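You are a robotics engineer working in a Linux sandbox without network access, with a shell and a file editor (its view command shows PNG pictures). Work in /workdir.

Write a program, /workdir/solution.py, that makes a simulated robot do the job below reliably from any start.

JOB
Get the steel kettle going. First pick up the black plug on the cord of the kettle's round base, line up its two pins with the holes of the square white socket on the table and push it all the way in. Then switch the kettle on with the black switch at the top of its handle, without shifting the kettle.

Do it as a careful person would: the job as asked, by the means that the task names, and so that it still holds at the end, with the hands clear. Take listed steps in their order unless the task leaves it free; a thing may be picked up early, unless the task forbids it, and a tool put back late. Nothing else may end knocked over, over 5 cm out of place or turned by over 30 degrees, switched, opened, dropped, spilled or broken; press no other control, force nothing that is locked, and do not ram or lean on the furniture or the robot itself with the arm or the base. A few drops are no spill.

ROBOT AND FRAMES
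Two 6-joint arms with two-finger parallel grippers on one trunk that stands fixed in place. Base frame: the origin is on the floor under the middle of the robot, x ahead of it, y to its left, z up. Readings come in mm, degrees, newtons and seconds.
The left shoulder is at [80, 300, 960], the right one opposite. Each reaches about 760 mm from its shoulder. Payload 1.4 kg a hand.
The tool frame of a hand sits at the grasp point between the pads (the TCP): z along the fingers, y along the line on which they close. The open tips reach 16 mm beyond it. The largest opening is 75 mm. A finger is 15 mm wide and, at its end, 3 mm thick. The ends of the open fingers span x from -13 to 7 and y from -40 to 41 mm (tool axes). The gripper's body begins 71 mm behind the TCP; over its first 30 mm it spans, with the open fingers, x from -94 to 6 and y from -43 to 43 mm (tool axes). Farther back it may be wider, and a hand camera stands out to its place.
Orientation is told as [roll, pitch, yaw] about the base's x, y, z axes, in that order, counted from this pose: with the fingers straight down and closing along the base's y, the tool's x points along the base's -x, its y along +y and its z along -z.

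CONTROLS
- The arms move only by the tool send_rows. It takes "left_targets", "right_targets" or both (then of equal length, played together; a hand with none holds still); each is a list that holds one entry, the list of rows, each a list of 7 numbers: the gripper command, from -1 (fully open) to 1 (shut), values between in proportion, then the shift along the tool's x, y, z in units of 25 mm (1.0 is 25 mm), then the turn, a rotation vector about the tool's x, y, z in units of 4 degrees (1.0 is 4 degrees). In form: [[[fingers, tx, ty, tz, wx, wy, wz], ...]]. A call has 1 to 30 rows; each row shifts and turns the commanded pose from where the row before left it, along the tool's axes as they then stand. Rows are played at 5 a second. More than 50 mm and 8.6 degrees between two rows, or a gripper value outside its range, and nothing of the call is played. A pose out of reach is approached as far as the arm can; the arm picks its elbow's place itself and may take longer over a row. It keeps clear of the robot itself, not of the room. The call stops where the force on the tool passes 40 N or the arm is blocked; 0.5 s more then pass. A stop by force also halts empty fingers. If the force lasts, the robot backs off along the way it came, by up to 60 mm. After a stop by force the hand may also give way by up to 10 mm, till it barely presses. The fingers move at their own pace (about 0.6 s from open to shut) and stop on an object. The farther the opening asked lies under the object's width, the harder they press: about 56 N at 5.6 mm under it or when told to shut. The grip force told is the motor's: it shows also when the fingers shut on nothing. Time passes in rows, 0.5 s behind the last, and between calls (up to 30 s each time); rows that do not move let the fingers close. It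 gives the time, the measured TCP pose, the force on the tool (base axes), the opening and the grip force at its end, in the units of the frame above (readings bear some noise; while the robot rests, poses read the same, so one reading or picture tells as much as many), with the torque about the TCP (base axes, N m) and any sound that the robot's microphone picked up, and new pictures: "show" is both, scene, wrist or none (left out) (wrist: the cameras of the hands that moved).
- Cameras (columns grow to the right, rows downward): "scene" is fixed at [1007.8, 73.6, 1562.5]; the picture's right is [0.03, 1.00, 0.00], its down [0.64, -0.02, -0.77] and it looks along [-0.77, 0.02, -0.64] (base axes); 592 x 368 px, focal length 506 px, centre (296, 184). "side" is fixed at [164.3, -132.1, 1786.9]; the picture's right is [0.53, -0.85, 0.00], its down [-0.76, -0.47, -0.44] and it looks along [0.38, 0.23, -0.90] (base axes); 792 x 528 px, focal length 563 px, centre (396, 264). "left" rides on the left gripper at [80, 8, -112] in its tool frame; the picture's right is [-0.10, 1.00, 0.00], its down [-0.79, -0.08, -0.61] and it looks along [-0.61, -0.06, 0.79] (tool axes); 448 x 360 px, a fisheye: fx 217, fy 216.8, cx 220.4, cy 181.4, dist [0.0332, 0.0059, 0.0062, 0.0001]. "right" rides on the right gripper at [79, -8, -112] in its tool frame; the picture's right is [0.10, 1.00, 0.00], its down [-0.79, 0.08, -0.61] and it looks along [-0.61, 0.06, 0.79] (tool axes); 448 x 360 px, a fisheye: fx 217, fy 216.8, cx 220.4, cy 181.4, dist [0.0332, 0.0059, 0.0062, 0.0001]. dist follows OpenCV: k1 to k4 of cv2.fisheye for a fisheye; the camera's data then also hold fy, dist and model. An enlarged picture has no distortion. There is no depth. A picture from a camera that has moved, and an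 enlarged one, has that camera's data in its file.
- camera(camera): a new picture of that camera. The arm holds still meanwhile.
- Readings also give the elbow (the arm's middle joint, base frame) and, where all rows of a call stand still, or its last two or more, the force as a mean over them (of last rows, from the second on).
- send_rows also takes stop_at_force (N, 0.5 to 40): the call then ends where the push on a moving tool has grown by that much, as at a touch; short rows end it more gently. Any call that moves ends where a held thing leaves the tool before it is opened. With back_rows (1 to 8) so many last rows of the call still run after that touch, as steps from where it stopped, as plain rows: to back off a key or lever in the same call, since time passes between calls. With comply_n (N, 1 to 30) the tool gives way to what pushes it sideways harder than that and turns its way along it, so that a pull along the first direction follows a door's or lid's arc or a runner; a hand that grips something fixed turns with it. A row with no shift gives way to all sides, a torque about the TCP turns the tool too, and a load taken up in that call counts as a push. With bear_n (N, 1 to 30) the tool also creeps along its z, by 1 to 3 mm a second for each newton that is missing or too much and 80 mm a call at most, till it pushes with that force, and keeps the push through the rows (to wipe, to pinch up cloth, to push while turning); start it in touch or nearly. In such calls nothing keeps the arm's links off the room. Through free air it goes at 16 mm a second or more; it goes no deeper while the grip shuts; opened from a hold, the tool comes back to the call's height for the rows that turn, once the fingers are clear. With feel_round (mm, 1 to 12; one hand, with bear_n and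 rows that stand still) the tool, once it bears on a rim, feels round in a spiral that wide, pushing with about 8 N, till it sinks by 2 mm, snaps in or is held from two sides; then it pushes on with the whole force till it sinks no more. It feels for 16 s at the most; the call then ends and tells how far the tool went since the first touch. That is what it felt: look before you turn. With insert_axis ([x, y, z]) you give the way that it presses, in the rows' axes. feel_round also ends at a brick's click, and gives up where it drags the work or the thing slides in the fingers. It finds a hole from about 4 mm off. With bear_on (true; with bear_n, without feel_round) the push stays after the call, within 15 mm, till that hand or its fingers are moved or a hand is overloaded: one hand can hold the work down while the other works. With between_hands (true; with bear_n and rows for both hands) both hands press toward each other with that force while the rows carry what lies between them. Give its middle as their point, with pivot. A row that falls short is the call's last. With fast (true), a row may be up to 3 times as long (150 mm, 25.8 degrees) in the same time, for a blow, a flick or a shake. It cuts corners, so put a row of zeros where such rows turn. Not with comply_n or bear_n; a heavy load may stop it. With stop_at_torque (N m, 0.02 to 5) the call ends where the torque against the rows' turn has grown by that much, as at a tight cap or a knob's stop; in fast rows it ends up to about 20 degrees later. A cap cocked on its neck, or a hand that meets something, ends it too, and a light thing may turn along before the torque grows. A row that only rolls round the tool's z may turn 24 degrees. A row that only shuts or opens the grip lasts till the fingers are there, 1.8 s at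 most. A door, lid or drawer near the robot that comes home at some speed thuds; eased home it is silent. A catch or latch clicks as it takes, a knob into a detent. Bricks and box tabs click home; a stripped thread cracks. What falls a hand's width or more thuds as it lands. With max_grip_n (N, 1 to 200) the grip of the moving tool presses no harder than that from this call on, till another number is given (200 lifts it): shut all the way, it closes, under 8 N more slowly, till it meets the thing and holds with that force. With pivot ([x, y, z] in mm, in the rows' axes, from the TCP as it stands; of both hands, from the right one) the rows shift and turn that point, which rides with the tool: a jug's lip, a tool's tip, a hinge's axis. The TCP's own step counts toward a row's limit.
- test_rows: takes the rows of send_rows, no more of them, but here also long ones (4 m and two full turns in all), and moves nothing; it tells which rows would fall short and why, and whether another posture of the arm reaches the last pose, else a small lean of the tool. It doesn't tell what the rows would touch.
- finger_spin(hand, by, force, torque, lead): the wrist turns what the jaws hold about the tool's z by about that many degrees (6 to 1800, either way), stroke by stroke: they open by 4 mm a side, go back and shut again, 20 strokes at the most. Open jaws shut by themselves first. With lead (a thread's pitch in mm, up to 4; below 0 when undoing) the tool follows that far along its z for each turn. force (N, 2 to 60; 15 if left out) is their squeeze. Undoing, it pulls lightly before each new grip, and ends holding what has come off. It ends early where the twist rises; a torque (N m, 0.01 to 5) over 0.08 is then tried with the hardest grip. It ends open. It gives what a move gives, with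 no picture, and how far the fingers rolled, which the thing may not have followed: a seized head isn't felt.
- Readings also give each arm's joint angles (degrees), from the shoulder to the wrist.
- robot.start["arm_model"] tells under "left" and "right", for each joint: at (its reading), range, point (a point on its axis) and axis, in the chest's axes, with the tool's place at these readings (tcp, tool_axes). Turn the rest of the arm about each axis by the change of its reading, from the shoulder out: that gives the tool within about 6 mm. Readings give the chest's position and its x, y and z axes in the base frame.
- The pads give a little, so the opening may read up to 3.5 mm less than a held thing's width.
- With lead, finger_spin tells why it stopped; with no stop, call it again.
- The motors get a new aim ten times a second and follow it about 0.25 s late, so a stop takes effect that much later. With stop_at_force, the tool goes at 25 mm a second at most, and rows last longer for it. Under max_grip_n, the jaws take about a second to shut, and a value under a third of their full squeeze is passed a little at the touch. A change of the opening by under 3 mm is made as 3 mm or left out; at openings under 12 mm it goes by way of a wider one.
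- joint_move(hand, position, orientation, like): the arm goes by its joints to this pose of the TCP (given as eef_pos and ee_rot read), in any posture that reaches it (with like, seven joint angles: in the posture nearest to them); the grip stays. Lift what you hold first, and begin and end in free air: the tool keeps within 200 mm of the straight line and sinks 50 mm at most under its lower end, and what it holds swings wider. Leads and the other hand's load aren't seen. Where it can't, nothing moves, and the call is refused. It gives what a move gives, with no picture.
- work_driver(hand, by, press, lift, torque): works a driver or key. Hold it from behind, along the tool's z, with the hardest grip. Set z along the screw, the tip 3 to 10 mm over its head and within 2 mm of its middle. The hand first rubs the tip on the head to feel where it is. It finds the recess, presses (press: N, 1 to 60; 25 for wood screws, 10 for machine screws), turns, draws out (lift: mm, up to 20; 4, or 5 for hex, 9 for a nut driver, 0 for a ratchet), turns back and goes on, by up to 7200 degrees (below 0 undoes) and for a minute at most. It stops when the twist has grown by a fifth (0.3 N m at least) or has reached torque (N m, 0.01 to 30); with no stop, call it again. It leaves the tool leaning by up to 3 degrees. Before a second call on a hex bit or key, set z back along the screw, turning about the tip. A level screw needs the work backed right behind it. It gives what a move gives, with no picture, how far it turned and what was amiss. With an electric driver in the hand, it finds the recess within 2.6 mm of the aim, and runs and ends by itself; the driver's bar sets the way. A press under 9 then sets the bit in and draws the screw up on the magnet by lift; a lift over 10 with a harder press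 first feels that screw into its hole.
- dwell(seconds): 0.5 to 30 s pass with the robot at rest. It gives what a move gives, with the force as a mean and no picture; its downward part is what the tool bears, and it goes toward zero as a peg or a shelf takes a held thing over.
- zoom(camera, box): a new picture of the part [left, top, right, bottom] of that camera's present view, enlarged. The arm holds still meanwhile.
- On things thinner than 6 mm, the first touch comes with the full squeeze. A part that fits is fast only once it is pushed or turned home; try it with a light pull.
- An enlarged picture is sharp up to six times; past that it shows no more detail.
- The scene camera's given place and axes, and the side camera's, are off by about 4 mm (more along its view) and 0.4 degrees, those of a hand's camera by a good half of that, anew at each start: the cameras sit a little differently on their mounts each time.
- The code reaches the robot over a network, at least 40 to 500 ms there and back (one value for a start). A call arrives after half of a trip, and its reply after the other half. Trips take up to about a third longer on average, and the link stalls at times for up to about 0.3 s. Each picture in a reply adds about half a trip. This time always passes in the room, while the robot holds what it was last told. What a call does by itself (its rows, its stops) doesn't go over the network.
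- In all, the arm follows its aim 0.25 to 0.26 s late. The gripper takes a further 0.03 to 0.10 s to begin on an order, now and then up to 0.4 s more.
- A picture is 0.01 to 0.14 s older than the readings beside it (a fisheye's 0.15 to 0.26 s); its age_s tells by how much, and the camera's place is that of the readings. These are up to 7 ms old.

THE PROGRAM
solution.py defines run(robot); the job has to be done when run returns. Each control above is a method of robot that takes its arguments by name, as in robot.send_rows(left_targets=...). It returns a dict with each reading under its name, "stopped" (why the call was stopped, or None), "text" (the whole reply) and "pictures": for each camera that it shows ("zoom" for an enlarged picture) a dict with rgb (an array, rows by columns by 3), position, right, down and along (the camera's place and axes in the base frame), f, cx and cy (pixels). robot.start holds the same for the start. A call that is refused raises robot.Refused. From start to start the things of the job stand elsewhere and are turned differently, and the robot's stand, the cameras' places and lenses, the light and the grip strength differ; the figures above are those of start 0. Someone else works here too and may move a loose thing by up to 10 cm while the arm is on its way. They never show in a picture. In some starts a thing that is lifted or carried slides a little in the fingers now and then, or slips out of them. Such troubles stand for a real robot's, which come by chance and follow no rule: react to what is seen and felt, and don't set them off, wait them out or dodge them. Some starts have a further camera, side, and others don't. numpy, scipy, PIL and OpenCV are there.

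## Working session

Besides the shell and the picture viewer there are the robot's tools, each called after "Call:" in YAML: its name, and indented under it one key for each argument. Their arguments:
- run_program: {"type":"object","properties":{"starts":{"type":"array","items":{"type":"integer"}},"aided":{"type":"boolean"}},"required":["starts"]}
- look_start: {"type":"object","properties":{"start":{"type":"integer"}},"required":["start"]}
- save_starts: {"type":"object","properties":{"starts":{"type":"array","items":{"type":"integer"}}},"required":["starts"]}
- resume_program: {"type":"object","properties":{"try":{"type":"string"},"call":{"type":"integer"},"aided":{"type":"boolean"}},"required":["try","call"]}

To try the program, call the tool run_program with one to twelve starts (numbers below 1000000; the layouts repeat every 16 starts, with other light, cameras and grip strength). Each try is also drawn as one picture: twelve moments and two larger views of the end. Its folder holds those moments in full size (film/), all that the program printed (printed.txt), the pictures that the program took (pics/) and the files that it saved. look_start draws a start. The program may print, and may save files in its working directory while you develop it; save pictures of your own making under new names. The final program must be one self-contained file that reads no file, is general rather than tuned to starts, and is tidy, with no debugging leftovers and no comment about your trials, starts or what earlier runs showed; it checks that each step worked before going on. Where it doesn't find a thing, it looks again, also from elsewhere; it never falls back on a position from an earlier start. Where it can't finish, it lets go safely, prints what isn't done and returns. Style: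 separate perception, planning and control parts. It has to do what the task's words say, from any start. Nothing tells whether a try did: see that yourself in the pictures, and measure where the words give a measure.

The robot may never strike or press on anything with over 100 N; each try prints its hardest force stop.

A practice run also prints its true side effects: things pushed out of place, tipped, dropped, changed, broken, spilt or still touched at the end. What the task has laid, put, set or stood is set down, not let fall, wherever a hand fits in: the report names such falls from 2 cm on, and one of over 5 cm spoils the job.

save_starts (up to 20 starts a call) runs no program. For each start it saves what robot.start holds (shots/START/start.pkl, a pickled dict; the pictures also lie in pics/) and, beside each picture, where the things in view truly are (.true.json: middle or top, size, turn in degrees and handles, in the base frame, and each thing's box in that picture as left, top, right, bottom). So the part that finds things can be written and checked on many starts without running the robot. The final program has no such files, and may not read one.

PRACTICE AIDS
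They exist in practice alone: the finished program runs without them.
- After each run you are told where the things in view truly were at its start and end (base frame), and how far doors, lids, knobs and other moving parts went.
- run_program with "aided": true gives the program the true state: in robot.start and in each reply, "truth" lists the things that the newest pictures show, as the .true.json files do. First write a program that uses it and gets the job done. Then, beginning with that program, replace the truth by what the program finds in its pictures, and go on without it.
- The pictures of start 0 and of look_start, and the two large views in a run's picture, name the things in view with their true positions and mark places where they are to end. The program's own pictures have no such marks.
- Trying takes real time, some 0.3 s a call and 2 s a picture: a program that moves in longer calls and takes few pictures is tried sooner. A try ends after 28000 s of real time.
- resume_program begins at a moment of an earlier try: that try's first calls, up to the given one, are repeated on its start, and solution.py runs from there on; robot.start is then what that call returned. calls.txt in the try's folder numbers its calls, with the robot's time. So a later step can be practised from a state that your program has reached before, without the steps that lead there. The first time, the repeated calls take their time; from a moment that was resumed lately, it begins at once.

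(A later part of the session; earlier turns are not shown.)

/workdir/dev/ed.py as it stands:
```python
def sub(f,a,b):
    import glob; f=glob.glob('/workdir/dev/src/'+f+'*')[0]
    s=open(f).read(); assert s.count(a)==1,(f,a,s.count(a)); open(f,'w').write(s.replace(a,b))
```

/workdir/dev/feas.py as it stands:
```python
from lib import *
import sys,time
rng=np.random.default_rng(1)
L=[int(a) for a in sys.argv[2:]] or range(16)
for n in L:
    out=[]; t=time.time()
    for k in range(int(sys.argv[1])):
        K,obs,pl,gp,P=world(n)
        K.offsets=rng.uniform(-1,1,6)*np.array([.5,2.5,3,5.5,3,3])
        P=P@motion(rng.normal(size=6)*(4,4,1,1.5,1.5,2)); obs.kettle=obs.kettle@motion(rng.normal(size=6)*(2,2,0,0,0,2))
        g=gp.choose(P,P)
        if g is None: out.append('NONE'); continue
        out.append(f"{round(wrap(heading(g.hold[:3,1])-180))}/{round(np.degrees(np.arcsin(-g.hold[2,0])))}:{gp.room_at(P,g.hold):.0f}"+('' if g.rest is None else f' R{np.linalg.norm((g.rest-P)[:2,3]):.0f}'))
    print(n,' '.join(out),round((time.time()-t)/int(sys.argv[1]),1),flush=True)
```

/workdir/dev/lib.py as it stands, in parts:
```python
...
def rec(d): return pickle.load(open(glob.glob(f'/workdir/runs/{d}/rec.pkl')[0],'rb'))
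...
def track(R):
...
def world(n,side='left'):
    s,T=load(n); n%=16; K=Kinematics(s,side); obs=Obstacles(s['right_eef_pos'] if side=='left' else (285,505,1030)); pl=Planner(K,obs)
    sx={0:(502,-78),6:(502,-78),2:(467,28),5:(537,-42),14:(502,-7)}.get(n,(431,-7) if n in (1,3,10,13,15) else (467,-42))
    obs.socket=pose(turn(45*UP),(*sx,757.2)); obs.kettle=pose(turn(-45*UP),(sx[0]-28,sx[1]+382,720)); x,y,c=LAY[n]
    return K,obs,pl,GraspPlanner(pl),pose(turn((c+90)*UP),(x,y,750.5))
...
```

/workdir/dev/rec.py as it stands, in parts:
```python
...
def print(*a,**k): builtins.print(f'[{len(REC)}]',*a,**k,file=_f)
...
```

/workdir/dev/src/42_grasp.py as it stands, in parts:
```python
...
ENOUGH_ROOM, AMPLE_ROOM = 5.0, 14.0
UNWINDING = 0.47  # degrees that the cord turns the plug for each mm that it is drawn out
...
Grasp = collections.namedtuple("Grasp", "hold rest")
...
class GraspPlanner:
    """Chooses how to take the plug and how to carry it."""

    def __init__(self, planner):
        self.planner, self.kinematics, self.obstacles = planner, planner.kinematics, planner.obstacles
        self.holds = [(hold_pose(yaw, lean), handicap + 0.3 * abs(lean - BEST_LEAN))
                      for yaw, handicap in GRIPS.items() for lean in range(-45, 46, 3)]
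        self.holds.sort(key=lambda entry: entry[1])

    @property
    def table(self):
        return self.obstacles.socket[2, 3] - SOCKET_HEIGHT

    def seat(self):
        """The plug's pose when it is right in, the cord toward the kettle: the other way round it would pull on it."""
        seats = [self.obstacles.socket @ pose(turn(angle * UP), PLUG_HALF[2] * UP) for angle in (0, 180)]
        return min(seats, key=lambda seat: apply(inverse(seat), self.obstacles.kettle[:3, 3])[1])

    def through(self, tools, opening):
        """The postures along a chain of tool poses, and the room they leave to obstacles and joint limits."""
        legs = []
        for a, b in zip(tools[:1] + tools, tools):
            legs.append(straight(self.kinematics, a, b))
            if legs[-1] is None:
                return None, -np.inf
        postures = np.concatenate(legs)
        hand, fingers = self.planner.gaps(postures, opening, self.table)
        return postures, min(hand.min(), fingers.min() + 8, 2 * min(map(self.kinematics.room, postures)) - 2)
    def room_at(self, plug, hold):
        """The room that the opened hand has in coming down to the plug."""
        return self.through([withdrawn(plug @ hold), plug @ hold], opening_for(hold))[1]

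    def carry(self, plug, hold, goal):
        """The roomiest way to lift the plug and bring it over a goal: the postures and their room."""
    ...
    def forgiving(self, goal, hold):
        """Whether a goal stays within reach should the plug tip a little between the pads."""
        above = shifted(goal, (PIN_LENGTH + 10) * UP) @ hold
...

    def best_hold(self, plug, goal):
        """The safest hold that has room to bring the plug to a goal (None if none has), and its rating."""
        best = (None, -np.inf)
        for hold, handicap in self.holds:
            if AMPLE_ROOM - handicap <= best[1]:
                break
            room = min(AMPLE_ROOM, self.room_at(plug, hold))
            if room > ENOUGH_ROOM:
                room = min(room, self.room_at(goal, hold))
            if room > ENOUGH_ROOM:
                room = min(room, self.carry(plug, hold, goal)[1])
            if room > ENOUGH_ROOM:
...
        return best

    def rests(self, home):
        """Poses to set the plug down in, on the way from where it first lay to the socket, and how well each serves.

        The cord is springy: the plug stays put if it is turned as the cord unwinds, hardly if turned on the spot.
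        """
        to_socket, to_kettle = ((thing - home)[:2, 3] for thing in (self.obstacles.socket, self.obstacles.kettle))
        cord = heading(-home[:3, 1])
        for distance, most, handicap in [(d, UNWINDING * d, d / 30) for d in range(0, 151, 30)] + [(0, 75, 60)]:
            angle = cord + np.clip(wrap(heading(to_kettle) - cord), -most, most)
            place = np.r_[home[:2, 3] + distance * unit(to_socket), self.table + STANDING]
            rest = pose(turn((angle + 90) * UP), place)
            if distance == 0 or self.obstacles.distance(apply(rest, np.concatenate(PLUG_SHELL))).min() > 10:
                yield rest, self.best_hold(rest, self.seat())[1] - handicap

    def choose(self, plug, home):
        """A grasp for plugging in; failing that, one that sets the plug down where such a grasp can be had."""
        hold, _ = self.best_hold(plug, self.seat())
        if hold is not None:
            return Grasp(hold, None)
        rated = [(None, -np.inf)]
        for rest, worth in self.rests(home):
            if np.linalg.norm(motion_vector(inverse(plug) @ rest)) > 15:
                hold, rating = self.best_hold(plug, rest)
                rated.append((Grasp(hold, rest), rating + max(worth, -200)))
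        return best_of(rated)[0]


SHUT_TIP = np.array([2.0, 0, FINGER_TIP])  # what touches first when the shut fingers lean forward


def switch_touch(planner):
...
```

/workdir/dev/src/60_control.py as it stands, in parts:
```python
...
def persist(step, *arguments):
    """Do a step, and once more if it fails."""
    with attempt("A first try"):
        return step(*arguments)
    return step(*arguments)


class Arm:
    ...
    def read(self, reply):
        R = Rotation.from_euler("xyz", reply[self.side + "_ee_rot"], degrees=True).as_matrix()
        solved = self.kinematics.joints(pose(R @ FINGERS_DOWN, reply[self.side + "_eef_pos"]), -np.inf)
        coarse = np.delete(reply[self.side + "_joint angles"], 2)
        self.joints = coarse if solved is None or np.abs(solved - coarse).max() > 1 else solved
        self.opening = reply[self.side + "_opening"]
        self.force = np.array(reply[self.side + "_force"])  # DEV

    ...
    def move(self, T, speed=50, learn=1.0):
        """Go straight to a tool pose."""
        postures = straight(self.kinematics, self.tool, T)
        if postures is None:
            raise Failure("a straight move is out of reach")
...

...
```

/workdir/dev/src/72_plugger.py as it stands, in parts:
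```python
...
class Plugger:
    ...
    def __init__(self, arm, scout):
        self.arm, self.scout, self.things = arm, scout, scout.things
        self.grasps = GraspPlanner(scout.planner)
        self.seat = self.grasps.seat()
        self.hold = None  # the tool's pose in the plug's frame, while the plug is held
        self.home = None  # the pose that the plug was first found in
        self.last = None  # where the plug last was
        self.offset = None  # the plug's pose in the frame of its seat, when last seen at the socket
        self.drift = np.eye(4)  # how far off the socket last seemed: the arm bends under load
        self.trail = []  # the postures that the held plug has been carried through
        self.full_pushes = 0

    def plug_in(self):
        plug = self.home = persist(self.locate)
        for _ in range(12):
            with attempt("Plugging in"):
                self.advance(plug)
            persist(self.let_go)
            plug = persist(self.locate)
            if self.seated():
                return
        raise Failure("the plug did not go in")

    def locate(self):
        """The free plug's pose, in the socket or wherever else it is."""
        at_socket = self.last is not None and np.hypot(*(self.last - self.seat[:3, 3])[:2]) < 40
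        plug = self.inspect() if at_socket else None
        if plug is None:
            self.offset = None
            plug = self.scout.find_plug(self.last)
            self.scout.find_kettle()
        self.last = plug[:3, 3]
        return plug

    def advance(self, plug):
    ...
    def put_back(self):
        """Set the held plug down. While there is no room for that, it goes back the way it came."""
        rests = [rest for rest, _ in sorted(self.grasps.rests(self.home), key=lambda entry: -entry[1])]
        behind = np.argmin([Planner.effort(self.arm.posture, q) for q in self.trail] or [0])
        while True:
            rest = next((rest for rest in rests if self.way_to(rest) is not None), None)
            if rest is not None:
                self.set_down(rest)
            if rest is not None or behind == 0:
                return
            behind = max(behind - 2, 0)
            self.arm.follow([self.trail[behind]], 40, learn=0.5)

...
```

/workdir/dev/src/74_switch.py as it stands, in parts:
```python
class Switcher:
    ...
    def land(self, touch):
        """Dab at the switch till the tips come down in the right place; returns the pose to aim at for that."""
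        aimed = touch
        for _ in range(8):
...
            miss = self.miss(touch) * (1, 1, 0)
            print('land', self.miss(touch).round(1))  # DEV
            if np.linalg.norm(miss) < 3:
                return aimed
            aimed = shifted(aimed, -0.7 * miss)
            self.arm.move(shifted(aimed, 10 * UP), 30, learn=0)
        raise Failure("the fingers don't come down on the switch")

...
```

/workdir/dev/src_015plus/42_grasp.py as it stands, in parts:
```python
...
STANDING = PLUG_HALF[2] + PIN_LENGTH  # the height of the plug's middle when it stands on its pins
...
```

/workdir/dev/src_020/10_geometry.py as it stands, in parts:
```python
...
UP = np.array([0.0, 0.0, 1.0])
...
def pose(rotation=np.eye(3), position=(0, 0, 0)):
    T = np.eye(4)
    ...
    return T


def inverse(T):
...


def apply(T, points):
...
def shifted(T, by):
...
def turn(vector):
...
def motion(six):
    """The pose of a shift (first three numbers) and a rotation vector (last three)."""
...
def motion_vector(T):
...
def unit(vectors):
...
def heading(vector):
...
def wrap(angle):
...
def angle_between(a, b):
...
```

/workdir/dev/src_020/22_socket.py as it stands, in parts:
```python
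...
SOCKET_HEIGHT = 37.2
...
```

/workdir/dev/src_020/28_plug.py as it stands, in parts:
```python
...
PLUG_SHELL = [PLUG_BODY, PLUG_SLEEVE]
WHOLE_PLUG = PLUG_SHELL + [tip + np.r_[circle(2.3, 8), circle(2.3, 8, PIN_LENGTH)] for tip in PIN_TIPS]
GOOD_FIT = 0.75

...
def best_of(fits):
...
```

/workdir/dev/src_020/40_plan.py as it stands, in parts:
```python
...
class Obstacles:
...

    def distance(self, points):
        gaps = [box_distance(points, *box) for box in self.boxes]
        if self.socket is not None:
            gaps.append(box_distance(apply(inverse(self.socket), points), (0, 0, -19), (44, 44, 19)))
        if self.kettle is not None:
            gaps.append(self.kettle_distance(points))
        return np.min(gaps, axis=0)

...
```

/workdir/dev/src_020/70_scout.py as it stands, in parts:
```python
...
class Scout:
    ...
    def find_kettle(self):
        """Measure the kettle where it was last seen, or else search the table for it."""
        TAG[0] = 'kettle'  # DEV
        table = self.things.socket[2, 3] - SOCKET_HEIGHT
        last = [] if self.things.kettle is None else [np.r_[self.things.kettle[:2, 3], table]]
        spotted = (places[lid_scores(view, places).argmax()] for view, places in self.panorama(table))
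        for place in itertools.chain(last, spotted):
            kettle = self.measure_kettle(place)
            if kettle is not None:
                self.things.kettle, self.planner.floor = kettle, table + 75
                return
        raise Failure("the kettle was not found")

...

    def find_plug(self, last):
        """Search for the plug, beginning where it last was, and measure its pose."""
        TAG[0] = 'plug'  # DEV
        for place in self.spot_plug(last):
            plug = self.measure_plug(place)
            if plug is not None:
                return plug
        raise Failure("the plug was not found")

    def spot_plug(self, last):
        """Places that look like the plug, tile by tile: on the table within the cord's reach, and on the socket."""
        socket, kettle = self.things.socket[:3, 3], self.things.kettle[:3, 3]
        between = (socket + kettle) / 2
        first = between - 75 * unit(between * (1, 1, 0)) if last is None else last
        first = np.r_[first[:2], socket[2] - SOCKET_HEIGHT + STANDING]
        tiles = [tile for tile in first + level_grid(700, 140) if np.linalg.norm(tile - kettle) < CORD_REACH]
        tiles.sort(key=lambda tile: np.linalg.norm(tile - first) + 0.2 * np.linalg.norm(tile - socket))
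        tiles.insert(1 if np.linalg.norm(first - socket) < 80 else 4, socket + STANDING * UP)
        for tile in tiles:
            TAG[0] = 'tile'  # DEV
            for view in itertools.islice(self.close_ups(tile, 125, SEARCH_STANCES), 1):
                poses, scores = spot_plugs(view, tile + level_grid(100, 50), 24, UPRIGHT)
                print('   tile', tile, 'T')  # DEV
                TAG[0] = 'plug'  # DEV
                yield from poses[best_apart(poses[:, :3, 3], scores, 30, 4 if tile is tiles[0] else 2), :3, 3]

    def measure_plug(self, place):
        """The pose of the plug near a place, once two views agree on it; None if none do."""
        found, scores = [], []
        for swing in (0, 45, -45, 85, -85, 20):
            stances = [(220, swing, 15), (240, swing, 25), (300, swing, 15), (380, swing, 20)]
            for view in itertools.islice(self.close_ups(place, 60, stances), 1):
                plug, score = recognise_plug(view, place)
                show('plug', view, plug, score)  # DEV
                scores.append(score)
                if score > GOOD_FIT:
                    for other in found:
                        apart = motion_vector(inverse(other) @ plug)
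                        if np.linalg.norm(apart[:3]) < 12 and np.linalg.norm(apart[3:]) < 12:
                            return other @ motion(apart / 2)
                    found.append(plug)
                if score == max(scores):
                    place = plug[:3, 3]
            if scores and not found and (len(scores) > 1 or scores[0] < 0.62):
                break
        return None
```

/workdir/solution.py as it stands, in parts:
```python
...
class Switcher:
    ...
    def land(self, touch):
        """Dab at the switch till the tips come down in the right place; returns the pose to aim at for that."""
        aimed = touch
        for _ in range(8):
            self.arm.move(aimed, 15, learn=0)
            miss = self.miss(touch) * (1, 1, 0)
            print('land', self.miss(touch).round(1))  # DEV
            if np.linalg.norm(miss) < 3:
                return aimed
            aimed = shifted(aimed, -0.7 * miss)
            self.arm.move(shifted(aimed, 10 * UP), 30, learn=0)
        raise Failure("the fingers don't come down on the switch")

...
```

```bash
cd /workdir/dev && python - <<'E'
from ed import *
sub('74','            self.arm.move(aimed, 15, learn=0)\n','            self.arm.move(shifted(aimed, -6 * UP), 15, learn=0)\n')
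E
cat > t.py <<'E'
from lib import *
R=rec('021_*235'); K,L=track(R)
for i,tag,aim,q in L:
    if 138<=i<=150: print(i,tag,len(R['calls'][i]['kw']['left_targets'][0]),R['calls'][i]['r']['left_eef_pos'],R['calls'][i]['r']['left_ee_rot'])
for P,S,Kt in R['extra']['plans'][:4]: print(P[:3,3],heading(-P[:3,1]),P[:3,0],P[:3,2])
E
python t.py
cat > lying.py <<'E'
from lib import *
import sys,time
n=int(sys.argv[1]); K,obs,pl,gp,H=world(n); rs=list(gp.rests(H)); gp.rests=lambda h: rs
for f in (0.15,0.7):
  for roll in (90,-90):
    o=[]; t=time.time()
    for c in range(-180,180,45):
        p=H[:3,3]*(1-f)+f*obs.socket[:3,3]; P=pose(turn((c+90)*UP)@turn([0,roll,0]),(*p[:2],738))
        g=gp.choose(P,H)
        o.append(f'{c}:'+('--' if g is None else f"{round(wrap(heading(g.hold[:3,1])-180))}/{round(np.degrees(np.arctan2(-g.hold[2,0],-g.hold[2,2])))}"+('' if g.rest is None else f'R{np.linalg.norm((g.rest-H)[:2,3]):.0f}')))
    print(n,f,roll,*o,round((time.time()-t)/8),flush=True)
E
(python lying.py 11 > /tmp/a.txt & python lying.py 0 > /tmp/b.txt; wait); cat /tmp/a.txt /tmp/b.txt
```

```text
139 take 3 [386.7, 6.4, 760.0] [-2.6, 48.2, -159.2]
141 carry 30 [376.0, 77.2, 832.0] [31.6, 23.1, -98.7]
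142 carry 30 [360.1, 164.2, 827.8] [25.1, -24.9, -44.7]
143 carry 16 [351.9, 204.0, 823.2] [1.2, -39.3, -6.4]
145 down 8 [352.3, 204.8, 775.7] [0.5, -38.8, -5.4]
146 down 6 [354.0, 203.6, 760.8] [0.2, -39.5, -5.2]
147 down 5 [355.3, 203.5, 761.8] [0.0, -39.9, -5.0]
148 down 5 [355.8, 203.1, 762.1] [0.0, -40.1, -5.1]
149 down 5 [355.8, 203.0, 762.1] [0.0, -40.0, -5.1]
150 down 3 [355.8, 203.4, 762.0] [-0.1, -40.0, -5.0]
[372.27 231.28 754.67] -107.45828624955679 [ 0.95 -0.3   0.03] [-0.02  0.04  1.  ]
[401.12  11.41 741.23] 114.58634774808257 [-0.04 -0.   -1.  ] [-0.91 -0.42  0.04]
[387.65 193.54 740.96] -133.29648658143284 [ 0.01 -0.02  1.  ] [-0.73  0.69  0.03]
[387.73 193.73 740.17] -132.65726844916858 [-0.   -0.03  1.  ] [-0.74  0.68  0.02]
11 0.15 90 -180:-90/45R60 -135:-- -90:-- -45:-- 0:-- 45:90/-45R90 90:90/-36R90 135:-90/42R30 1
11 0.15 -90 -180:-- -135:-- -90:-- -45:-- 0:-- 45:-- 90:-- 135:-- 1
11 0.7 90 -180:-- -135:-- -90:-- -45:-- 0:90/-42R90 45:90/-36R90 90:90/-36R90 135:-- 1
11 0.7 -90 -180:-- -135:-- -90:-- -45:-- 0:-- 45:-- 90:-- 135:-- 1
0 0.15 90 -180:-- -135:-- -90:-- -45:-- 0:-- 45:90/-36R0 90:90/-36R0 135:-90/45R0 1
0 0.15 -90 -180:-- -135:-- -90:-- -45:90/42R150 0:-- 45:-- 90:-- 135:-- 1
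0 0.7 90 -180:-- -135:-- -90:-- -45:-- 0:90/-36R0 45:90/-36R0 90:-- 135:-- 1
0 0.7 -90 -180:-- -135:-- -90:-- -45:-- 0:-- 45:-- 90:-- 135:-- 1
```

```bash
cd /workdir/dev && python - <<'E'
from ed import *
s=open('src/42_grasp.py').read()
a=s.index('    def rests(self'); b=s.index('    def choose(self')
s=s[:a]+'''    def rests(self, home):
        """Poses to set the plug down in, on the way from where it came to lie to the socket, and their worth.

        The cord is springy: the plug stays put if it is turned as the cord unwinds, hardly if turned on the spot.
        A plug on its side is rolled upright, or so far that it tips there by itself.
        """
        to_socket, to_kettle = ((thing - home)[:2, 3] for thing in (self.obstacles.socket, self.obstacles.kettle))
        roll, _, yaw = Rotation.from_matrix(home[:3, :3]).as_euler("yxz", degrees=True)
        draws = [(d, UNWINDING * d, d / 30) for d in range(0, 151, 30)] + [(-40, 0, 30), (0, 75, 60)]
        rolls = {roll - np.clip(roll, -most, most) for most in (90, 75, 62)}
        for (distance, most, handicap), left in itertools.product(draws, sorted(rolls)):
            R = turn((yaw + np.clip(wrap(heading(to_kettle) + 90 - yaw), -most, most)) * UP) @ turn([0, left, 0])
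            height = self.table - (np.concatenate(WHOLE_PLUG) @ R[2]).min()
            rest = pose(R, np.r_[home[:2, 3] + distance * unit(to_socket), height])
            if distance <= 0 or self.obstacles.distance(apply(rest, np.concatenate(PLUG_SHELL))).min() > 10:
                yield rest, self.best_hold(rest, self.seat())[1] - handicap - 0.5 * abs(left)

'''+s[b:]
s=s.replace("for lean in range(-45, 46, 3)]","for lean in range(-54, 82, 3)]")
open('src/42_grasp.py','w').write(s)
sub('72','''        self.last = plug[:3, 3]
        return plug
''','''        if self.home is None or angle_between(plug[:3, 2], UP) > 30:
            self.home = plug
        self.last = plug[:3, 3]
        return plug
''')
sub('72','plug = self.home = persist(self.locate)','plug = persist(self.locate)')
sub('72','# the pose that the plug was first found in','# the pose that the plug was first found in, or last fell over into')
E
cat > lying.py <<'E'
from lib import *
import sys,time
n=int(sys.argv[1]); K,obs,pl,gp,H=world(n)
for f in (0.15,0.65):
  for roll in (90,-90):
    o=[]; t=time.time()
    for c in range(-180,180,45):
        p=H[:3,3]*(1-f)+f*obs.socket[:3,3]; P=pose(turn((c+90)*UP)@turn([0,roll,0]),(*p[:2],738))
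        g=gp.choose(P,P)
        o.append(f'{c}:'+('--' if g is None else f"{round(wrap(heading(g.hold[:3,1])-180))}/{round(np.degrees(np.arctan2(-g.hold[2,0],-g.hold[2,2])))}"+('' if g.rest is None else f'R{np.linalg.norm((g.rest-P)[:2,3]):.0f}t{angle_between(g.rest[:3,2],UP):.0f}')))
    print(n,f,roll,*o,round((time.time()-t)/8),flush=True)
E
export OMP_NUM_THREADS=1; (timeout 550 python lying.py 11 > /tmp/a.txt 2>&1 & timeout 550 python lying.py 0 > /tmp/b.txt 2>&1; wait); cat /tmp/a.txt /tmp/b.txt
```

```text
11 0.15 90 -180:-90/45R90t28 -135:-90/69R30t28 -90:-- -45:-- 0:-- 45:90/-45R0t28 90:90/-36R30t28 135:90/-36R60t28 7
11 0.15 -90 -180:-- -135:-90/-45R0t28 -90:-90/-36R120t28 -45:90/45R150t0 0:90/48R120t0 45:90/69R120t15 90:-- 135:-- 8
11 0.65 90 -180:-- -135:-- -90:-- -45:-90/66R0t15 0:90/-45R40t28 45:90/-33R40t28 90:90/-36R40t28 135:90/-36R0t15 2
11 0.65 -90 -180:-90/-45R40t28 -135:-90/-33R40t28 -90:-90/-36R40t28 -45:90/69R0t15 0:90/81R0t28 45:-- 90:-- 135:90/66R0t15 2
0 0.15 90 -180:-- -135:-90/81R30t28 -90:-90/81R0t28 -45:-- 0:-- 45:90/-33R0t28 90:90/-33R0t28 135:90/-33R0t28 7
0 0.15 -90 -180:-- -135:-90/-33R0t28 -90:-90/-33R0t28 -45:90/45R120t0 0:90/69R90t15 45:90/81R60t28 90:90/81R30t28 135:-- 6
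0 0.65 90 -180:-- -135:-- -90:-- -45:-- 0:-- 45:-- 90:-- 135:-- 3
0 0.65 -90 -180:-- -135:-- -90:-- -45:-- 0:-- 45:-- 90:-- 135:-- 3
```

```bash
cd /workdir/dev && python - <<'E'
from ed import *
s=open('src/42_grasp.py').read()
a=s.index('    def best_hold(self'); b=s.index('\n\nSHUT_TIP')
s=s[:a]+'''    def holds_for(self, plug):
        """The holds that the hand has room to take: each with its handicap and that room."""
        for hold, handicap in self.holds:
            room = self.room_at(plug, hold)
            if room > ENOUGH_ROOM:
                yield hold, handicap, room

    def best_hold(self, plug, goal, holds):
        """The safest of the holds that has room to bring the plug to a goal (None if none has), and its rating."""
        best = (None, -np.inf)
        for hold, handicap, room in holds:
            if AMPLE_ROOM - handicap <= best[1]:
                break
            room = min(room, AMPLE_ROOM, self.room_at(goal, hold))
            if room > ENOUGH_ROOM:
                room = min(room, self.carry(plug, hold, goal)[1])
            if room > ENOUGH_ROOM:
                best = best_of([best, (hold, room - handicap - (0 if self.forgiving(goal, hold) else 5))])
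        return best

    def rests(self, home):
        """Poses to set the plug down in, not far from the pose that it came to lie in, each with a handicap.

        The cord is springy: the plug stays put best if it is drawn toward the socket and turned as the cord unwinds.
        A plug on its side is rolled upright, or so far that it tips there by itself, or else only moved into the open.
        """
        things = self.obstacles
        to_socket, to_kettle, to_open = (unit((place - home[:3, 3])[:2])
                                         for place in (things.socket[:3, 3], things.kettle[:3, 3], things.open_place()))
        roll, _, yaw = Rotation.from_matrix(home[:3, :3]).as_euler("yxz", degrees=True)
        unwound = wrap(heading(to_kettle) + 90 - yaw)
        moves = [(d * to_socket, np.clip(unwound, -UNWINDING * d, UNWINDING * d), d / 30) for d in range(0, 151, 30)]
        moves += [(d * to_open, angle, 40 + abs(angle) / 3) for d in (50, 100) for angle in (-30, 0, 30)]
        moves += [(0, np.clip(unwound, -75, 75), 60)]
        rolls = sorted({roll - np.clip(roll, -most, most) for most in (90, 75, 62, 30)})
        for (shift, angle, handicap), left in itertools.product(moves, rolls):
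            R = turn((yaw + angle) * UP) @ turn([0, left, 0])
            rest = pose(R, np.r_[home[:2, 3] + shift, self.table - (np.concatenate(WHOLE_PLUG) @ R[2]).min()])
            if things.distance(apply(rest, np.concatenate(PLUG_SHELL))).min() > (10 if np.any(shift) else -5):
                yield rest, handicap + 0.02 * left ** 2

    def worth(self, rest):
        """How well the plug can be taken to the socket from a pose."""
        return max(self.best_hold(rest, self.seat(), self.holds_for(rest))[1], -100)

    def choose(self, plug, home):
        """A grasp for plugging in; failing that, one that sets the plug down in a better pose."""
        holds = list(self.holds_for(plug))
        hold, _ = self.best_hold(plug, self.seat(), holds)
        if hold is not None:
            return Grasp(hold, None)
        rated = [(None, -np.inf)]
        for rest, handicap in self.rests(home):
            hold, rating = self.best_hold(plug, rest, holds)
            if hold is not None and np.linalg.norm(motion_vector(inverse(plug) @ rest)) > 15:
                rated.append((Grasp(hold, rest), rating + self.worth(rest) - handicap))
        return best_of(rated)[0]
'''+s[b:]
s=s.replace('''
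    @property
    def table(self):
        return self.obstacles.socket[2, 3] - SOCKET_HEIGHT
''','').replace('self.table - (np','things.table - (np').replace('self.table','self.obstacles.table')
open('src/42_grasp.py','w').write(s)
sub('40','''    def distance(self, points):
''','''    @property
    def table(self):
        return self.socket[2, 3] - SOCKET_HEIGHT

    def open_place(self):
        """A place between the socket and the kettle, a little nearer to the robot."""
        between = (self.socket + self.kettle)[:3, 3] / 2
        return between - 75 * unit(between * (1, 1, 0))

    def distance(self, points):
''')
sub('70','''        table = self.things.socket[2, 3] - SOCKET_HEIGHT
''','''        table = self.things.table
''')
sub('70','''    def find_plug(self, last):
        """Search for the plug, beginning where it last was, and measure its pose."""''','''    def find_plug(self, first):
        """Search for the plug, beginning at a likely place, and measure its pose."""''')
sub('70','self.spot_plug(last):','self.spot_plug(first):')
sub('70','def spot_plug(self, last):','def spot_plug(self, first):')
sub('70','''        between = (socket + kettle) / 2
        first = between - 75 * unit(between * (1, 1, 0)) if last is None else last
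        first = np.r_[first[:2], socket[2] - SOCKET_HEIGHT + STANDING]
''','''        first = np.r_[first[:2], self.things.table + STANDING]
''')
sub('70','tiles.insert(1 if np.linalg.norm(first - socket) < 80 else 4, socket + STANDING * UP)','tiles.insert(2, socket + STANDING * UP)')
sub('70','''                    for other in found:
                        apart = motion_vector(inverse(other) @ plug)
                        if np.linalg.norm(apart[:3]) < 12 and np.linalg.norm(apart[3:]) < 12:
                            return other @ motion(apart / 2)
                    found.append(plug)
''','''                    for other, its_score in found:
                        apart = motion_vector(inverse(other) @ plug)
                        if max(score, its_score) > SURE_FIT and max(map(np.linalg.norm, np.split(apart, 2))) < 12:
                            return other @ motion(apart / 2)
                    found.append((plug, score))
''')
sub('28','GOOD_FIT = 0.75','GOOD_FIT, SURE_FIT = 0.75, 0.8')
sub('72','''            plug = self.scout.find_plug(self.last)
''','''            likely = self.things.open_place() if self.home is None else (self.last + self.home[:3, 3]) / 2
            plug = self.scout.find_plug(likely)
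''')
sub('72','''        rests = [rest for rest, _ in sorted(self.grasps.rests(self.home), key=lambda entry: -entry[1])]
''','''        rests = sorted(self.grasps.rests(self.home), key=lambda entry: entry[1] - self.grasps.worth(entry[0]))
''')
sub('72','next((rest for rest in rests if','next((rest for rest, _ in rests if')
E
export OMP_NUM_THREADS=1; (timeout 550 python lying.py 11 > /tmp/a.txt 2>&1 & (timeout 500 python lying.py 0; python feas.py 3 5 14) > /tmp/b.txt 2>&1; wait); cat /tmp/a.txt /tmp/b.txt
```

```text
11 0.15 90 -180:-90/45R90t28 -135:-90/69R30t28 -90:-- -45:-- 0:-- 45:90/-45R0t28 90:90/-36R30t28 135:90/-36R60t28 3
11 0.15 -90 -180:-- -135:-90/-45R0t28 -90:-90/-36R120t28 -45:90/45R150t0 0:90/48R120t0 45:90/69R120t15 90:-- 135:-- 4
11 0.65 90 -180:-90/81R100t28 -135:-- -90:-- -45:-90/66R0t15 0:-90/66R100t28 45:90/-36R50t28 90:90/-36R100t28 135:90/-36R0t15 3
11 0.65 -90 -180:-90/-45R100t15 -135:-90/-36R100t15 -90:-90/-36R100t28 -45:-90/-33R100t15 0:90/81R100t28 45:-- 90:-- 135:90/66R0t15 3
0 0.15 90 -180:-90/69R100t15 -135:-90/81R30t28 -90:-90/81R0t28 -45:-- 0:-- 45:90/-36R100t28 90:90/-33R0t28 135:-90/45R100t15 4
0 0.15 -90 -180:-- -135:-90/-33R0t28 -90:-90/-33R0t28 -45:90/45R120t0 0:90/69R90t15 45:90/81R60t28 90:90/81R30t28 135:-- 4
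0 0.65 90 -180:-- -135:-- -90:-- -45:-- 0:90/-42R100t0 45:90/-33R100t28 90:90/-33R100t28 135:-- 2
0 0.65 -90 -180:-90/-42R100t0 -135:-90/-33R100t28 -90:-90/-33R100t28 -45:-- 0:-- 45:-- 90:-- 135:-- 2
5 -180/24:35 R150 -180/24:34 R90 -180/24:34 R150 3.8
14 -180/24:33 R60 -180/24:34 R90 -180/24:32 R120 2.6
```

```bash
cd /workdir/dev && ./build.sh && wc -l src/*.py ../solution.py && cat build.sh
```

```text
1777 ../solution.py
   155 src/10_geometry.py
   181 src/20_view.py
   116 src/22_socket.py
    48 src/24_calib.py
    54 src/26_kettle.py
   138 src/28_plug.py
   179 src/40_plan.py
   162 src/42_grasp.py
   178 src/60_control.py
   177 src/70_scout.py
   252 src/72_plugger.py
    98 src/74_switch.py
  1777 ../solution.py
  3515 total
#!/bin/bash
cd /workdir/dev
if [ "$1" = final ]; then cat src/*.py | grep -v '# DEV$' > ../solution.py; else cat src/*.py $1 rec.py > ../solution.py; fi
python -m py_compile ../solution.py && wc -l ../solution.py; rm -rf ../__pycache__
```

```bash
cd /workdir/dev && cat src/40_plan.py src/42_grasp.py
```

```text
# ======================================================================================
# Planning
# ======================================================================================

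SHELF = (np.array([30.0, 0, 819]), np.array([124.0, 425, 33]))  # the trunk's shelf: middle, half size
GAZE = turn([25, 0, 0]) @ UP  # a line of sight of the hand camera that passes the fingers
JOINT_MARGIN = 6.0  # degrees kept from the joint limits in free moves
WIDE_OPEN = 75.0
FINGER_TIP = 16.0  # how far the tips reach beyond the TCP
FINGER = np.array([[7.0, -70], [7, FINGER_TIP], [-5, FINGER_TIP], [-82, -70]])  # its outline in the tool's x and z


def finger_shapes(tool, opening):
    """The corners of the two fingers, which thicken toward their roots."""
    x, z = np.tile(FINGER, (2, 1)).T
    y = opening / 2 + np.r_[np.zeros(4), 3 + 0.35 * (FINGER_TIP - FINGER[:, 1])]
    return [apply(tool, np.c_[x, side * y, z]) for side in (-1, 1)]


def ball_row(a, b, radius, count):
    return np.c_[np.linspace(a, b, count), np.full(count, radius)]


def hand_balls(opening):
    """Balls (x, y, z, radius in the tool frame) round the gripper's body, camera and upper fingers."""
    balls = [ball_row((-44, 0, -110), (-44, 0, -190), 35, 4), ball_row((0, 0, -127), (65, 0, -127), 15, 4),
             [(88, 0, -124, 27), (-92, 0, -100, 24)]]
    for side in (-1, 1):
        y = side * opening / 2
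        balls += [ball_row((-90, 28 * side, -80), (-5, 28 * side, -80), 20, 4),
                  ball_row((-72, y + 18 * side, -60), (-4, y + 18 * side, -60), 15, 5),
                  ball_row((-45, y + 9 * side, -36), (-3, y + 9 * side, -36), 13, 3)]
    return np.concatenate(balls)


def finger_balls(opening):
    """Balls round the fingers' ends."""
    balls = []
    for side in (-1, 1):
        y = side * opening / 2
        balls += [(-3, y + 2 * side, 9, 7), (-12, y + 3 * side, -2, 8), (1, y + 3 * side, -2, 8),
                  (-22, y + 6 * side, -17, 11), (-2, y + 6 * side, -17, 11)]
    return np.array(balls, float)


def box_distance(points, middle, half):
    beyond = np.abs(points - middle) - half
    return np.linalg.norm(np.maximum(beyond, 0), axis=-1) + np.minimum(beyond.max(-1), 0)


def straight(kinematics, start, goal):
    """Postures along the straight way between two tool poses, or None if it leaves the reach."""
    step = motion_vector(inverse(start) @ goal)
    count = int(max(np.linalg.norm(step[:3]) / 15, np.linalg.norm(step[3:]) / 5)) + 1
    postures = []
    for k in range(count, 0, -1):
        postures.insert(0, kinematics.joints(start @ motion(step * k / count)))
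        if postures[0] is None:
            return None
    return np.array(postures)


class Obstacles:
    """What the arm has to keep off: the trunk's shelf, the idle hand, the socket and the kettle."""

    def __init__(self, idle_hand):
        self.boxes = [SHELF, (np.array(idle_hand) + (-10, 0, 190), np.array([110.0, 85, 210]))]
        self.socket = self.kettle = None

    @property
    def table(self):
        return self.socket[2, 3] - SOCKET_HEIGHT

    def open_place(self):
        """A place between the socket and the kettle, a little nearer to the robot."""
        between = (self.socket + self.kettle)[:3, 3] / 2
        return between - 75 * unit(between * (1, 1, 0))

    def distance(self, points):
        gaps = [box_distance(points, *box) for box in self.boxes]
        if self.socket is not None:
            gaps.append(box_distance(apply(inverse(self.socket), points), (0, 0, -19), (44, 44, 19)))
        if self.kettle is not None:
            gaps.append(self.kettle_distance(points))
        return np.min(gaps, axis=0)

    def kettle_distance(self, points):
        local = apply(inverse(self.kettle), points)
        out = np.hypot(local[..., 0], local[..., 1]) - np.interp(local[..., 2], *KETTLE_PROFILE)
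        over = local[..., 2] - KETTLE_HEIGHT
        body = np.where(over > 0, np.hypot(np.maximum(out, 0), over), 0.95 * out)
        return np.min([body, box_distance(local, (90, 0, 128), (44, 17, 83)),
                       box_distance(local, (-68, 0, 178), (23, 16, 22))], axis=0)


class Planner:
    """Collision checks and joint-space paths for one arm. Postures here are true joint angles."""

    def __init__(self, kinematics, obstacles):
        self.kinematics, self.obstacles = kinematics, obstacles
        self.floor = -np.inf  # free moves stay above this height, clear of things that aren't modelled
        _, shoulder, elbow, hinge = kinematics.points[:4]
        wrist = kinematics.home_wrist
        self.link_balls = {
            1: ball_row((shoulder + elbow) / 2, elbow, 42, 4),
            2: ball_row(elbow + 60 * UP, hinge, 42, 7),
            3: np.r_[ball_row(hinge, hinge + (45, 0, -25), 44, 2), ball_row(wrist, wrist + (72, 0, 0), 42, 3)]}

    def gaps(self, postures, opening, floor):
        """For each posture the least gap of the arm and hand, and that of the fingers' ends."""
        links = self.kinematics.links(np.atleast_2d(postures))
        tool = links[-1] @ self.kinematics.home_tool

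        def gap(frames, balls):
            middles = np.einsum("nij,bj->nbi", frames[:, :3, :3], balls[:, :3]) + frames[:, None, :3, 3]
            return (np.minimum(self.obstacles.distance(middles), middles[..., 2] - floor) - balls[:, 3]).min(1)

        arm = [gap(links[i], balls) for i, balls in self.link_balls.items()]
        return np.min(arm + [gap(tool, hand_balls(opening))], axis=0), gap(tool, finger_balls(opening))

    def clearance(self, postures, opening=75):
        return np.minimum(*self.gaps(postures, opening, self.floor))

    def passable(self, a, b, opening, gap):
        """Whether the straight joint move keeps the gap; near its ends it need only be as clear as they are."""
        count = int(np.abs(b - a).max() / 1.5) + 3
        clear = self.clearance(np.linspace(a, b, count), opening)
        steps = np.arange(count)
        return np.all(clear >= np.minimum(gap, np.minimum(clear[0] + steps, clear[-1] + steps[::-1]) - 2))

    def raised(self, q):
        """Postures above a posture, some of them leaned further to stay within reach."""
        T = self.kinematics.tool(q)
        outward = unit((T[:3, 3] - self.kinematics.points[0]) * (1, 1, 0))
        for height, (back, lean) in itertools.product((50, 120, 200, 290), ((0, 0), (0, 25), (70, 0))):
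            R = turn(lean * np.cross(outward, UP)) @ T[:3, :3]
            above = self.kinematics.joints(pose(R, T[:3, 3] + height * UP - back * outward), JOINT_MARGIN)
            if above is not None:
                yield above

    def path(self, start, goal, opening=75, gap=30):
        """The shortest clear chain of postures from start to goal, or None."""
        if self.passable(start, goal, opening, gap):
            return [start, goal]
        extra = [p for t in (0, 0.33, 0.67, 1) for p in self.raised(start + t * (goal - start))]
        nodes = [start, goal] + [p for p in extra if self.clearance(p, opening)[0] > gap]
        queue, done = [(0.0, [0])], set()
        while queue:
            queue.sort(key=lambda entry: entry[0] + self.effort(nodes[entry[1][-1]], goal))
            cost, chain = queue.pop(0)
            last = chain[-1]
            if last in done or (last and not self.passable(nodes[chain[-2]], nodes[last], opening, gap)):
                continue
            if last == 1:
                return [nodes[i] for i in chain]
            done.add(last)
            queue += [(cost + self.effort(nodes[last], nodes[i]) + 5, chain + [i])
                      for i in range(len(nodes)) if i not in done]
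        return None

    def viewpoint(self, mount, point, distance, swing, lean, sideways=0):
        """A clear posture whose camera sees a point past the fingers, or None.

        swing turns the hand away from the arm's own direction to the point.
        """
        yaw = heading(point - self.kinematics.points[0]) + swing
        R = hand_pose(point, yaw, lean, sideways)[:3, :3]
        camera = point - distance * R @ mount[:3, :3] @ GAZE
        q = self.kinematics.joints(pose(R, camera - R @ mount[:3, 3]), JOINT_MARGIN)
        if q is None or self.clearance(q)[0] < 25:
            return None
        sight = np.linspace(point + 40 * unit(camera - point), camera, 20)
        return q if self.obstacles.distance(sight).min() > 12 else None

    @staticmethod
    def effort(a, b):
        return np.linalg.norm((b - a) * (1.5, 1.5, 1, 0.6, 0.6, 0.4))


PAD = np.array([-1.0, 0, 9.5])  # the middle of where the pads grip, in the tool frame
SLEEVE_ROOM = 7.8  # what a finger keeps from the sleeve's axis
TIP_ROOM = 4.5  # what the tips keep from the plug's underside, and so from the socket's face
FINGER_PLAY = 26.0  # how much wider than the plug the fingers open
BEST_LEAN = 25.0  # from here the hand camera sees both pins and holes
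APPROACH = 50.0  # how far from its grasp the hand starts
CARRY_HEIGHT = STANDING + 25  # of the plug's middle over the socket
ENOUGH_ROOM, AMPLE_ROOM = 5.0, 14.0
UNWINDING = 0.47  # degrees that the cord turns the plug for each mm that it is drawn out

# Ways to grip the plug, by its sides, corners or ends: the hand's turn about the pins, and how much less safe that is.
GRIPS = {0: 0, 180: 0, 48: 20, -48: 20, 41: 24, -41: 24, 55: 26, -55: 26, 90: 30, -90: 30}

# hold is the tool's pose in the plug's frame; rest is where the plug is set down, or None if it goes into the socket.
Grasp = collections.namedtuple("Grasp", "hold rest")


def hold_pose(yaw, lean):
    """The tool in the plug's frame. Across the ends the pads move aside till they clear the cord's sleeve."""
    centred = hand_pose((0, 0, 0), 90 + yaw, lean) @ pose(position=-PAD)
    height = TIP_ROOM - PLUG_HALF[2] - np.concatenate(finger_shapes(centred, 0))[:, 2].min()
    for aside in sorted(np.arange(-30, 30.1, 0.5), key=abs):
        hold = shifted(centred, (aside, 0, height))
        if abs(yaw) != 90 or outside_hull(FINGER, apply(inverse(hold), PLUG_SLEEVE.mean(0))[::2]) > SLEEVE_ROOM:
            break
    return hold


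def held_width(hold):
    return 2 * np.abs(hold[:3, 1]) @ PLUG_HALF


def opening_for(hold):
    return min(held_width(hold) + FINGER_PLAY, WIDE_OPEN)


def withdrawn(tool, distance=APPROACH):
    """A tool pose drawn back along the middle of its tapering fingers, so that they brush nothing."""
    return tool @ pose(position=-distance * turn([0, 21, 0]) @ UP)


class GraspPlanner:
    """Chooses how to take the plug and how to carry it."""

    def __init__(self, planner):
        self.planner, self.kinematics, self.obstacles = planner, planner.kinematics, planner.obstacles
        self.holds = [(hold_pose(yaw, lean), handicap + 0.3 * abs(lean - BEST_LEAN))
                      for yaw, handicap in GRIPS.items() for lean in range(-54, 82, 3)]
        self.holds.sort(key=lambda entry: entry[1])

    def seat(self):
        """The plug's pose when it is right in, the cord toward the kettle: the other way round it would pull on it."""
        seats = [self.obstacles.socket @ pose(turn(angle * UP), PLUG_HALF[2] * UP) for angle in (0, 180)]
        return min(seats, key=lambda seat: apply(inverse(seat), self.obstacles.kettle[:3, 3])[1])

    def through(self, tools, opening):
        """The postures along a chain of tool poses, and the room they leave to obstacles and joint limits."""
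        legs = []
        for a, b in zip(tools[:1] + tools, tools):
            legs.append(straight(self.kinematics, a, b))
            if legs[-1] is None:
                return None, -np.inf
        postures = np.concatenate(legs)
        hand, fingers = self.planner.gaps(postures, opening, self.obstacles.table)
        return postures, min(hand.min(), fingers.min() + 8, 2 * min(map(self.kinematics.room, postures)) - 2)

    def room_at(self, plug, hold):
        """The room that the opened hand has in coming down to the plug."""
        return self.through([withdrawn(plug @ hold), plug @ hold], opening_for(hold))[1]

    def carry(self, plug, hold, goal):
        """The roomiest way to lift the plug and bring it over a goal: the postures and their room."""
        level = self.obstacles.socket[2, 3] + CARRY_HEIGHT
        start, end = (shifted(T, (level - T[2, 3]) * UP) for T in (plug, goal))
        shift, spin = np.split(motion_vector(inverse(start) @ end), 2)
        spins = [spin, spin - 360 * unit(spin)] if np.linalg.norm(spin) > 130 else [spin]
        halfways = [start @ motion(np.r_[a * shift, b * s]) for s in spins for a, b in ((0.5, 0.5), (0.4, 0.15), (0.3, 0.7))]
        ways = [self.through([T @ hold for T in (plug, start, halfway, end)], held_width(hold)) for halfway in halfways]
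        return max(ways, key=lambda way: min(way[1], 25))

    def forgiving(self, goal, hold):
        """Whether a goal stays within reach should the plug tip a little between the pads."""
        above = shifted(goal, (PIN_LENGTH + 10) * UP) @ hold
        return all(self.kinematics.joints(above @ pose(turn([0, angle, 0]))) is not None for angle in (-12, 12))

    def holds_for(self, plug):
        """The holds that the hand has room to take: each with its handicap and that room."""
        for hold, handicap in self.holds:
            room = self.room_at(plug, hold)
            if room > ENOUGH_ROOM:
                yield hold, handicap, room

    def best_hold(self, plug, goal, holds):
        """The safest of the holds that has room to bring the plug to a goal (None if none has), and its rating."""
        best = (None, -np.inf)
        for hold, handicap, room in holds:
            if AMPLE_ROOM - handicap <= best[1]:
                break
            room = min(room, AMPLE_ROOM, self.room_at(goal, hold))
            if room > ENOUGH_ROOM:
                room = min(room, self.carry(plug, hold, goal)[1])
            if room > ENOUGH_ROOM:
                best = best_of([best, (hold, room - handicap - (0 if self.forgiving(goal, hold) else 5))])
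        return best

    def rests(self, home):
        """Poses to set the plug down in, not far from the pose that it came to lie in, each with a handicap.

        The cord is springy: the plug stays put best if it is drawn toward the socket and turned as the cord unwinds.
        A plug on its side is rolled upright, or so far that it tips there by itself, or else only moved into the open.
        """
        things = self.obstacles
        to_socket, to_kettle, to_open = (unit((place - home[:3, 3])[:2])
                                         for place in (things.socket[:3, 3], things.kettle[:3, 3], things.open_place()))
        roll, _, yaw = Rotation.from_matrix(home[:3, :3]).as_euler("yxz", degrees=True)
        unwound = wrap(heading(to_kettle) + 90 - yaw)
        moves = [(d * to_socket, np.clip(unwound, -UNWINDING * d, UNWINDING * d), d / 30) for d in range(0, 151, 30)]
        moves += [(d * to_open, angle, 40 + abs(angle) / 3) for d in (50, 100) for angle in (-30, 0, 30)]
        moves += [(0, np.clip(unwound, -75, 75), 60)]
        rolls = sorted({roll - np.clip(roll, -most, most) for most in (90, 75, 62, 30)})
        for (shift, angle, handicap), left in itertools.product(moves, rolls):
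            R = turn((yaw + angle) * UP) @ turn([0, left, 0])
            rest = pose(R, np.r_[home[:2, 3] + shift, things.table - (np.concatenate(WHOLE_PLUG) @ R[2]).min()])
            if things.distance(apply(rest, np.concatenate(PLUG_SHELL))).min() > (10 if np.any(shift) else -5):
                yield rest, handicap + 0.02 * left ** 2

    def worth(self, rest):
        """How well the plug can be taken to the socket from a pose."""
        return max(self.best_hold(rest, self.seat(), self.holds_for(rest))[1], -100)

    def choose(self, plug, home):
        """A grasp for plugging in; failing that, one that sets the plug down in a better pose."""
        holds = list(self.holds_for(plug))
        hold, _ = self.best_hold(plug, self.seat(), holds)
        if hold is not None:
            return Grasp(hold, None)
        rated = [(None, -np.inf)]
        for rest, handicap in self.rests(home):
            hold, rating = self.best_hold(plug, rest, holds)
            if hold is not None and np.linalg.norm(motion_vector(inverse(plug) @ rest)) > 15:
                rated.append((Grasp(hold, rest), rating + self.worth(rest) - handicap))
        return best_of(rated)[0]


SHUT_TIP = np.array([2.0, 0, FINGER_TIP])  # what touches first when the shut fingers lean forward


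def switch_touch(planner):
    """The roomiest tool pose that has the shut fingers' tips on the outer half of the switch, or None."""
    kettle, rated = planner.obstacles.kettle, [(None, -np.inf)]
    for swing, lean in itertools.product(range(-60, 81, 20), range(15, 46, 5)):
        hand = hand_pose(apply(kettle, SWITCH_MARK + (5, 0, 0)), heading(kettle[:3, 0]) + swing, lean)
        touch = hand @ pose(position=-SHUT_TIP)
        postures = straight(planner.kinematics, shifted(touch, -15 * UP), shifted(touch, 40 * UP))
        if postures is not None:
            gap = planner.gaps(postures, 0, kettle[2, 3])[0].min()
            room = min(gap, 2 * min(map(planner.kinematics.room, postures)), 20)
            if room > ENOUGH_ROOM:
                rated.append((touch, room - 0.3 * abs(lean - BEST_LEAN) - 0.1 * abs(swing - 20)))
    return best_of(rated)[0]
```

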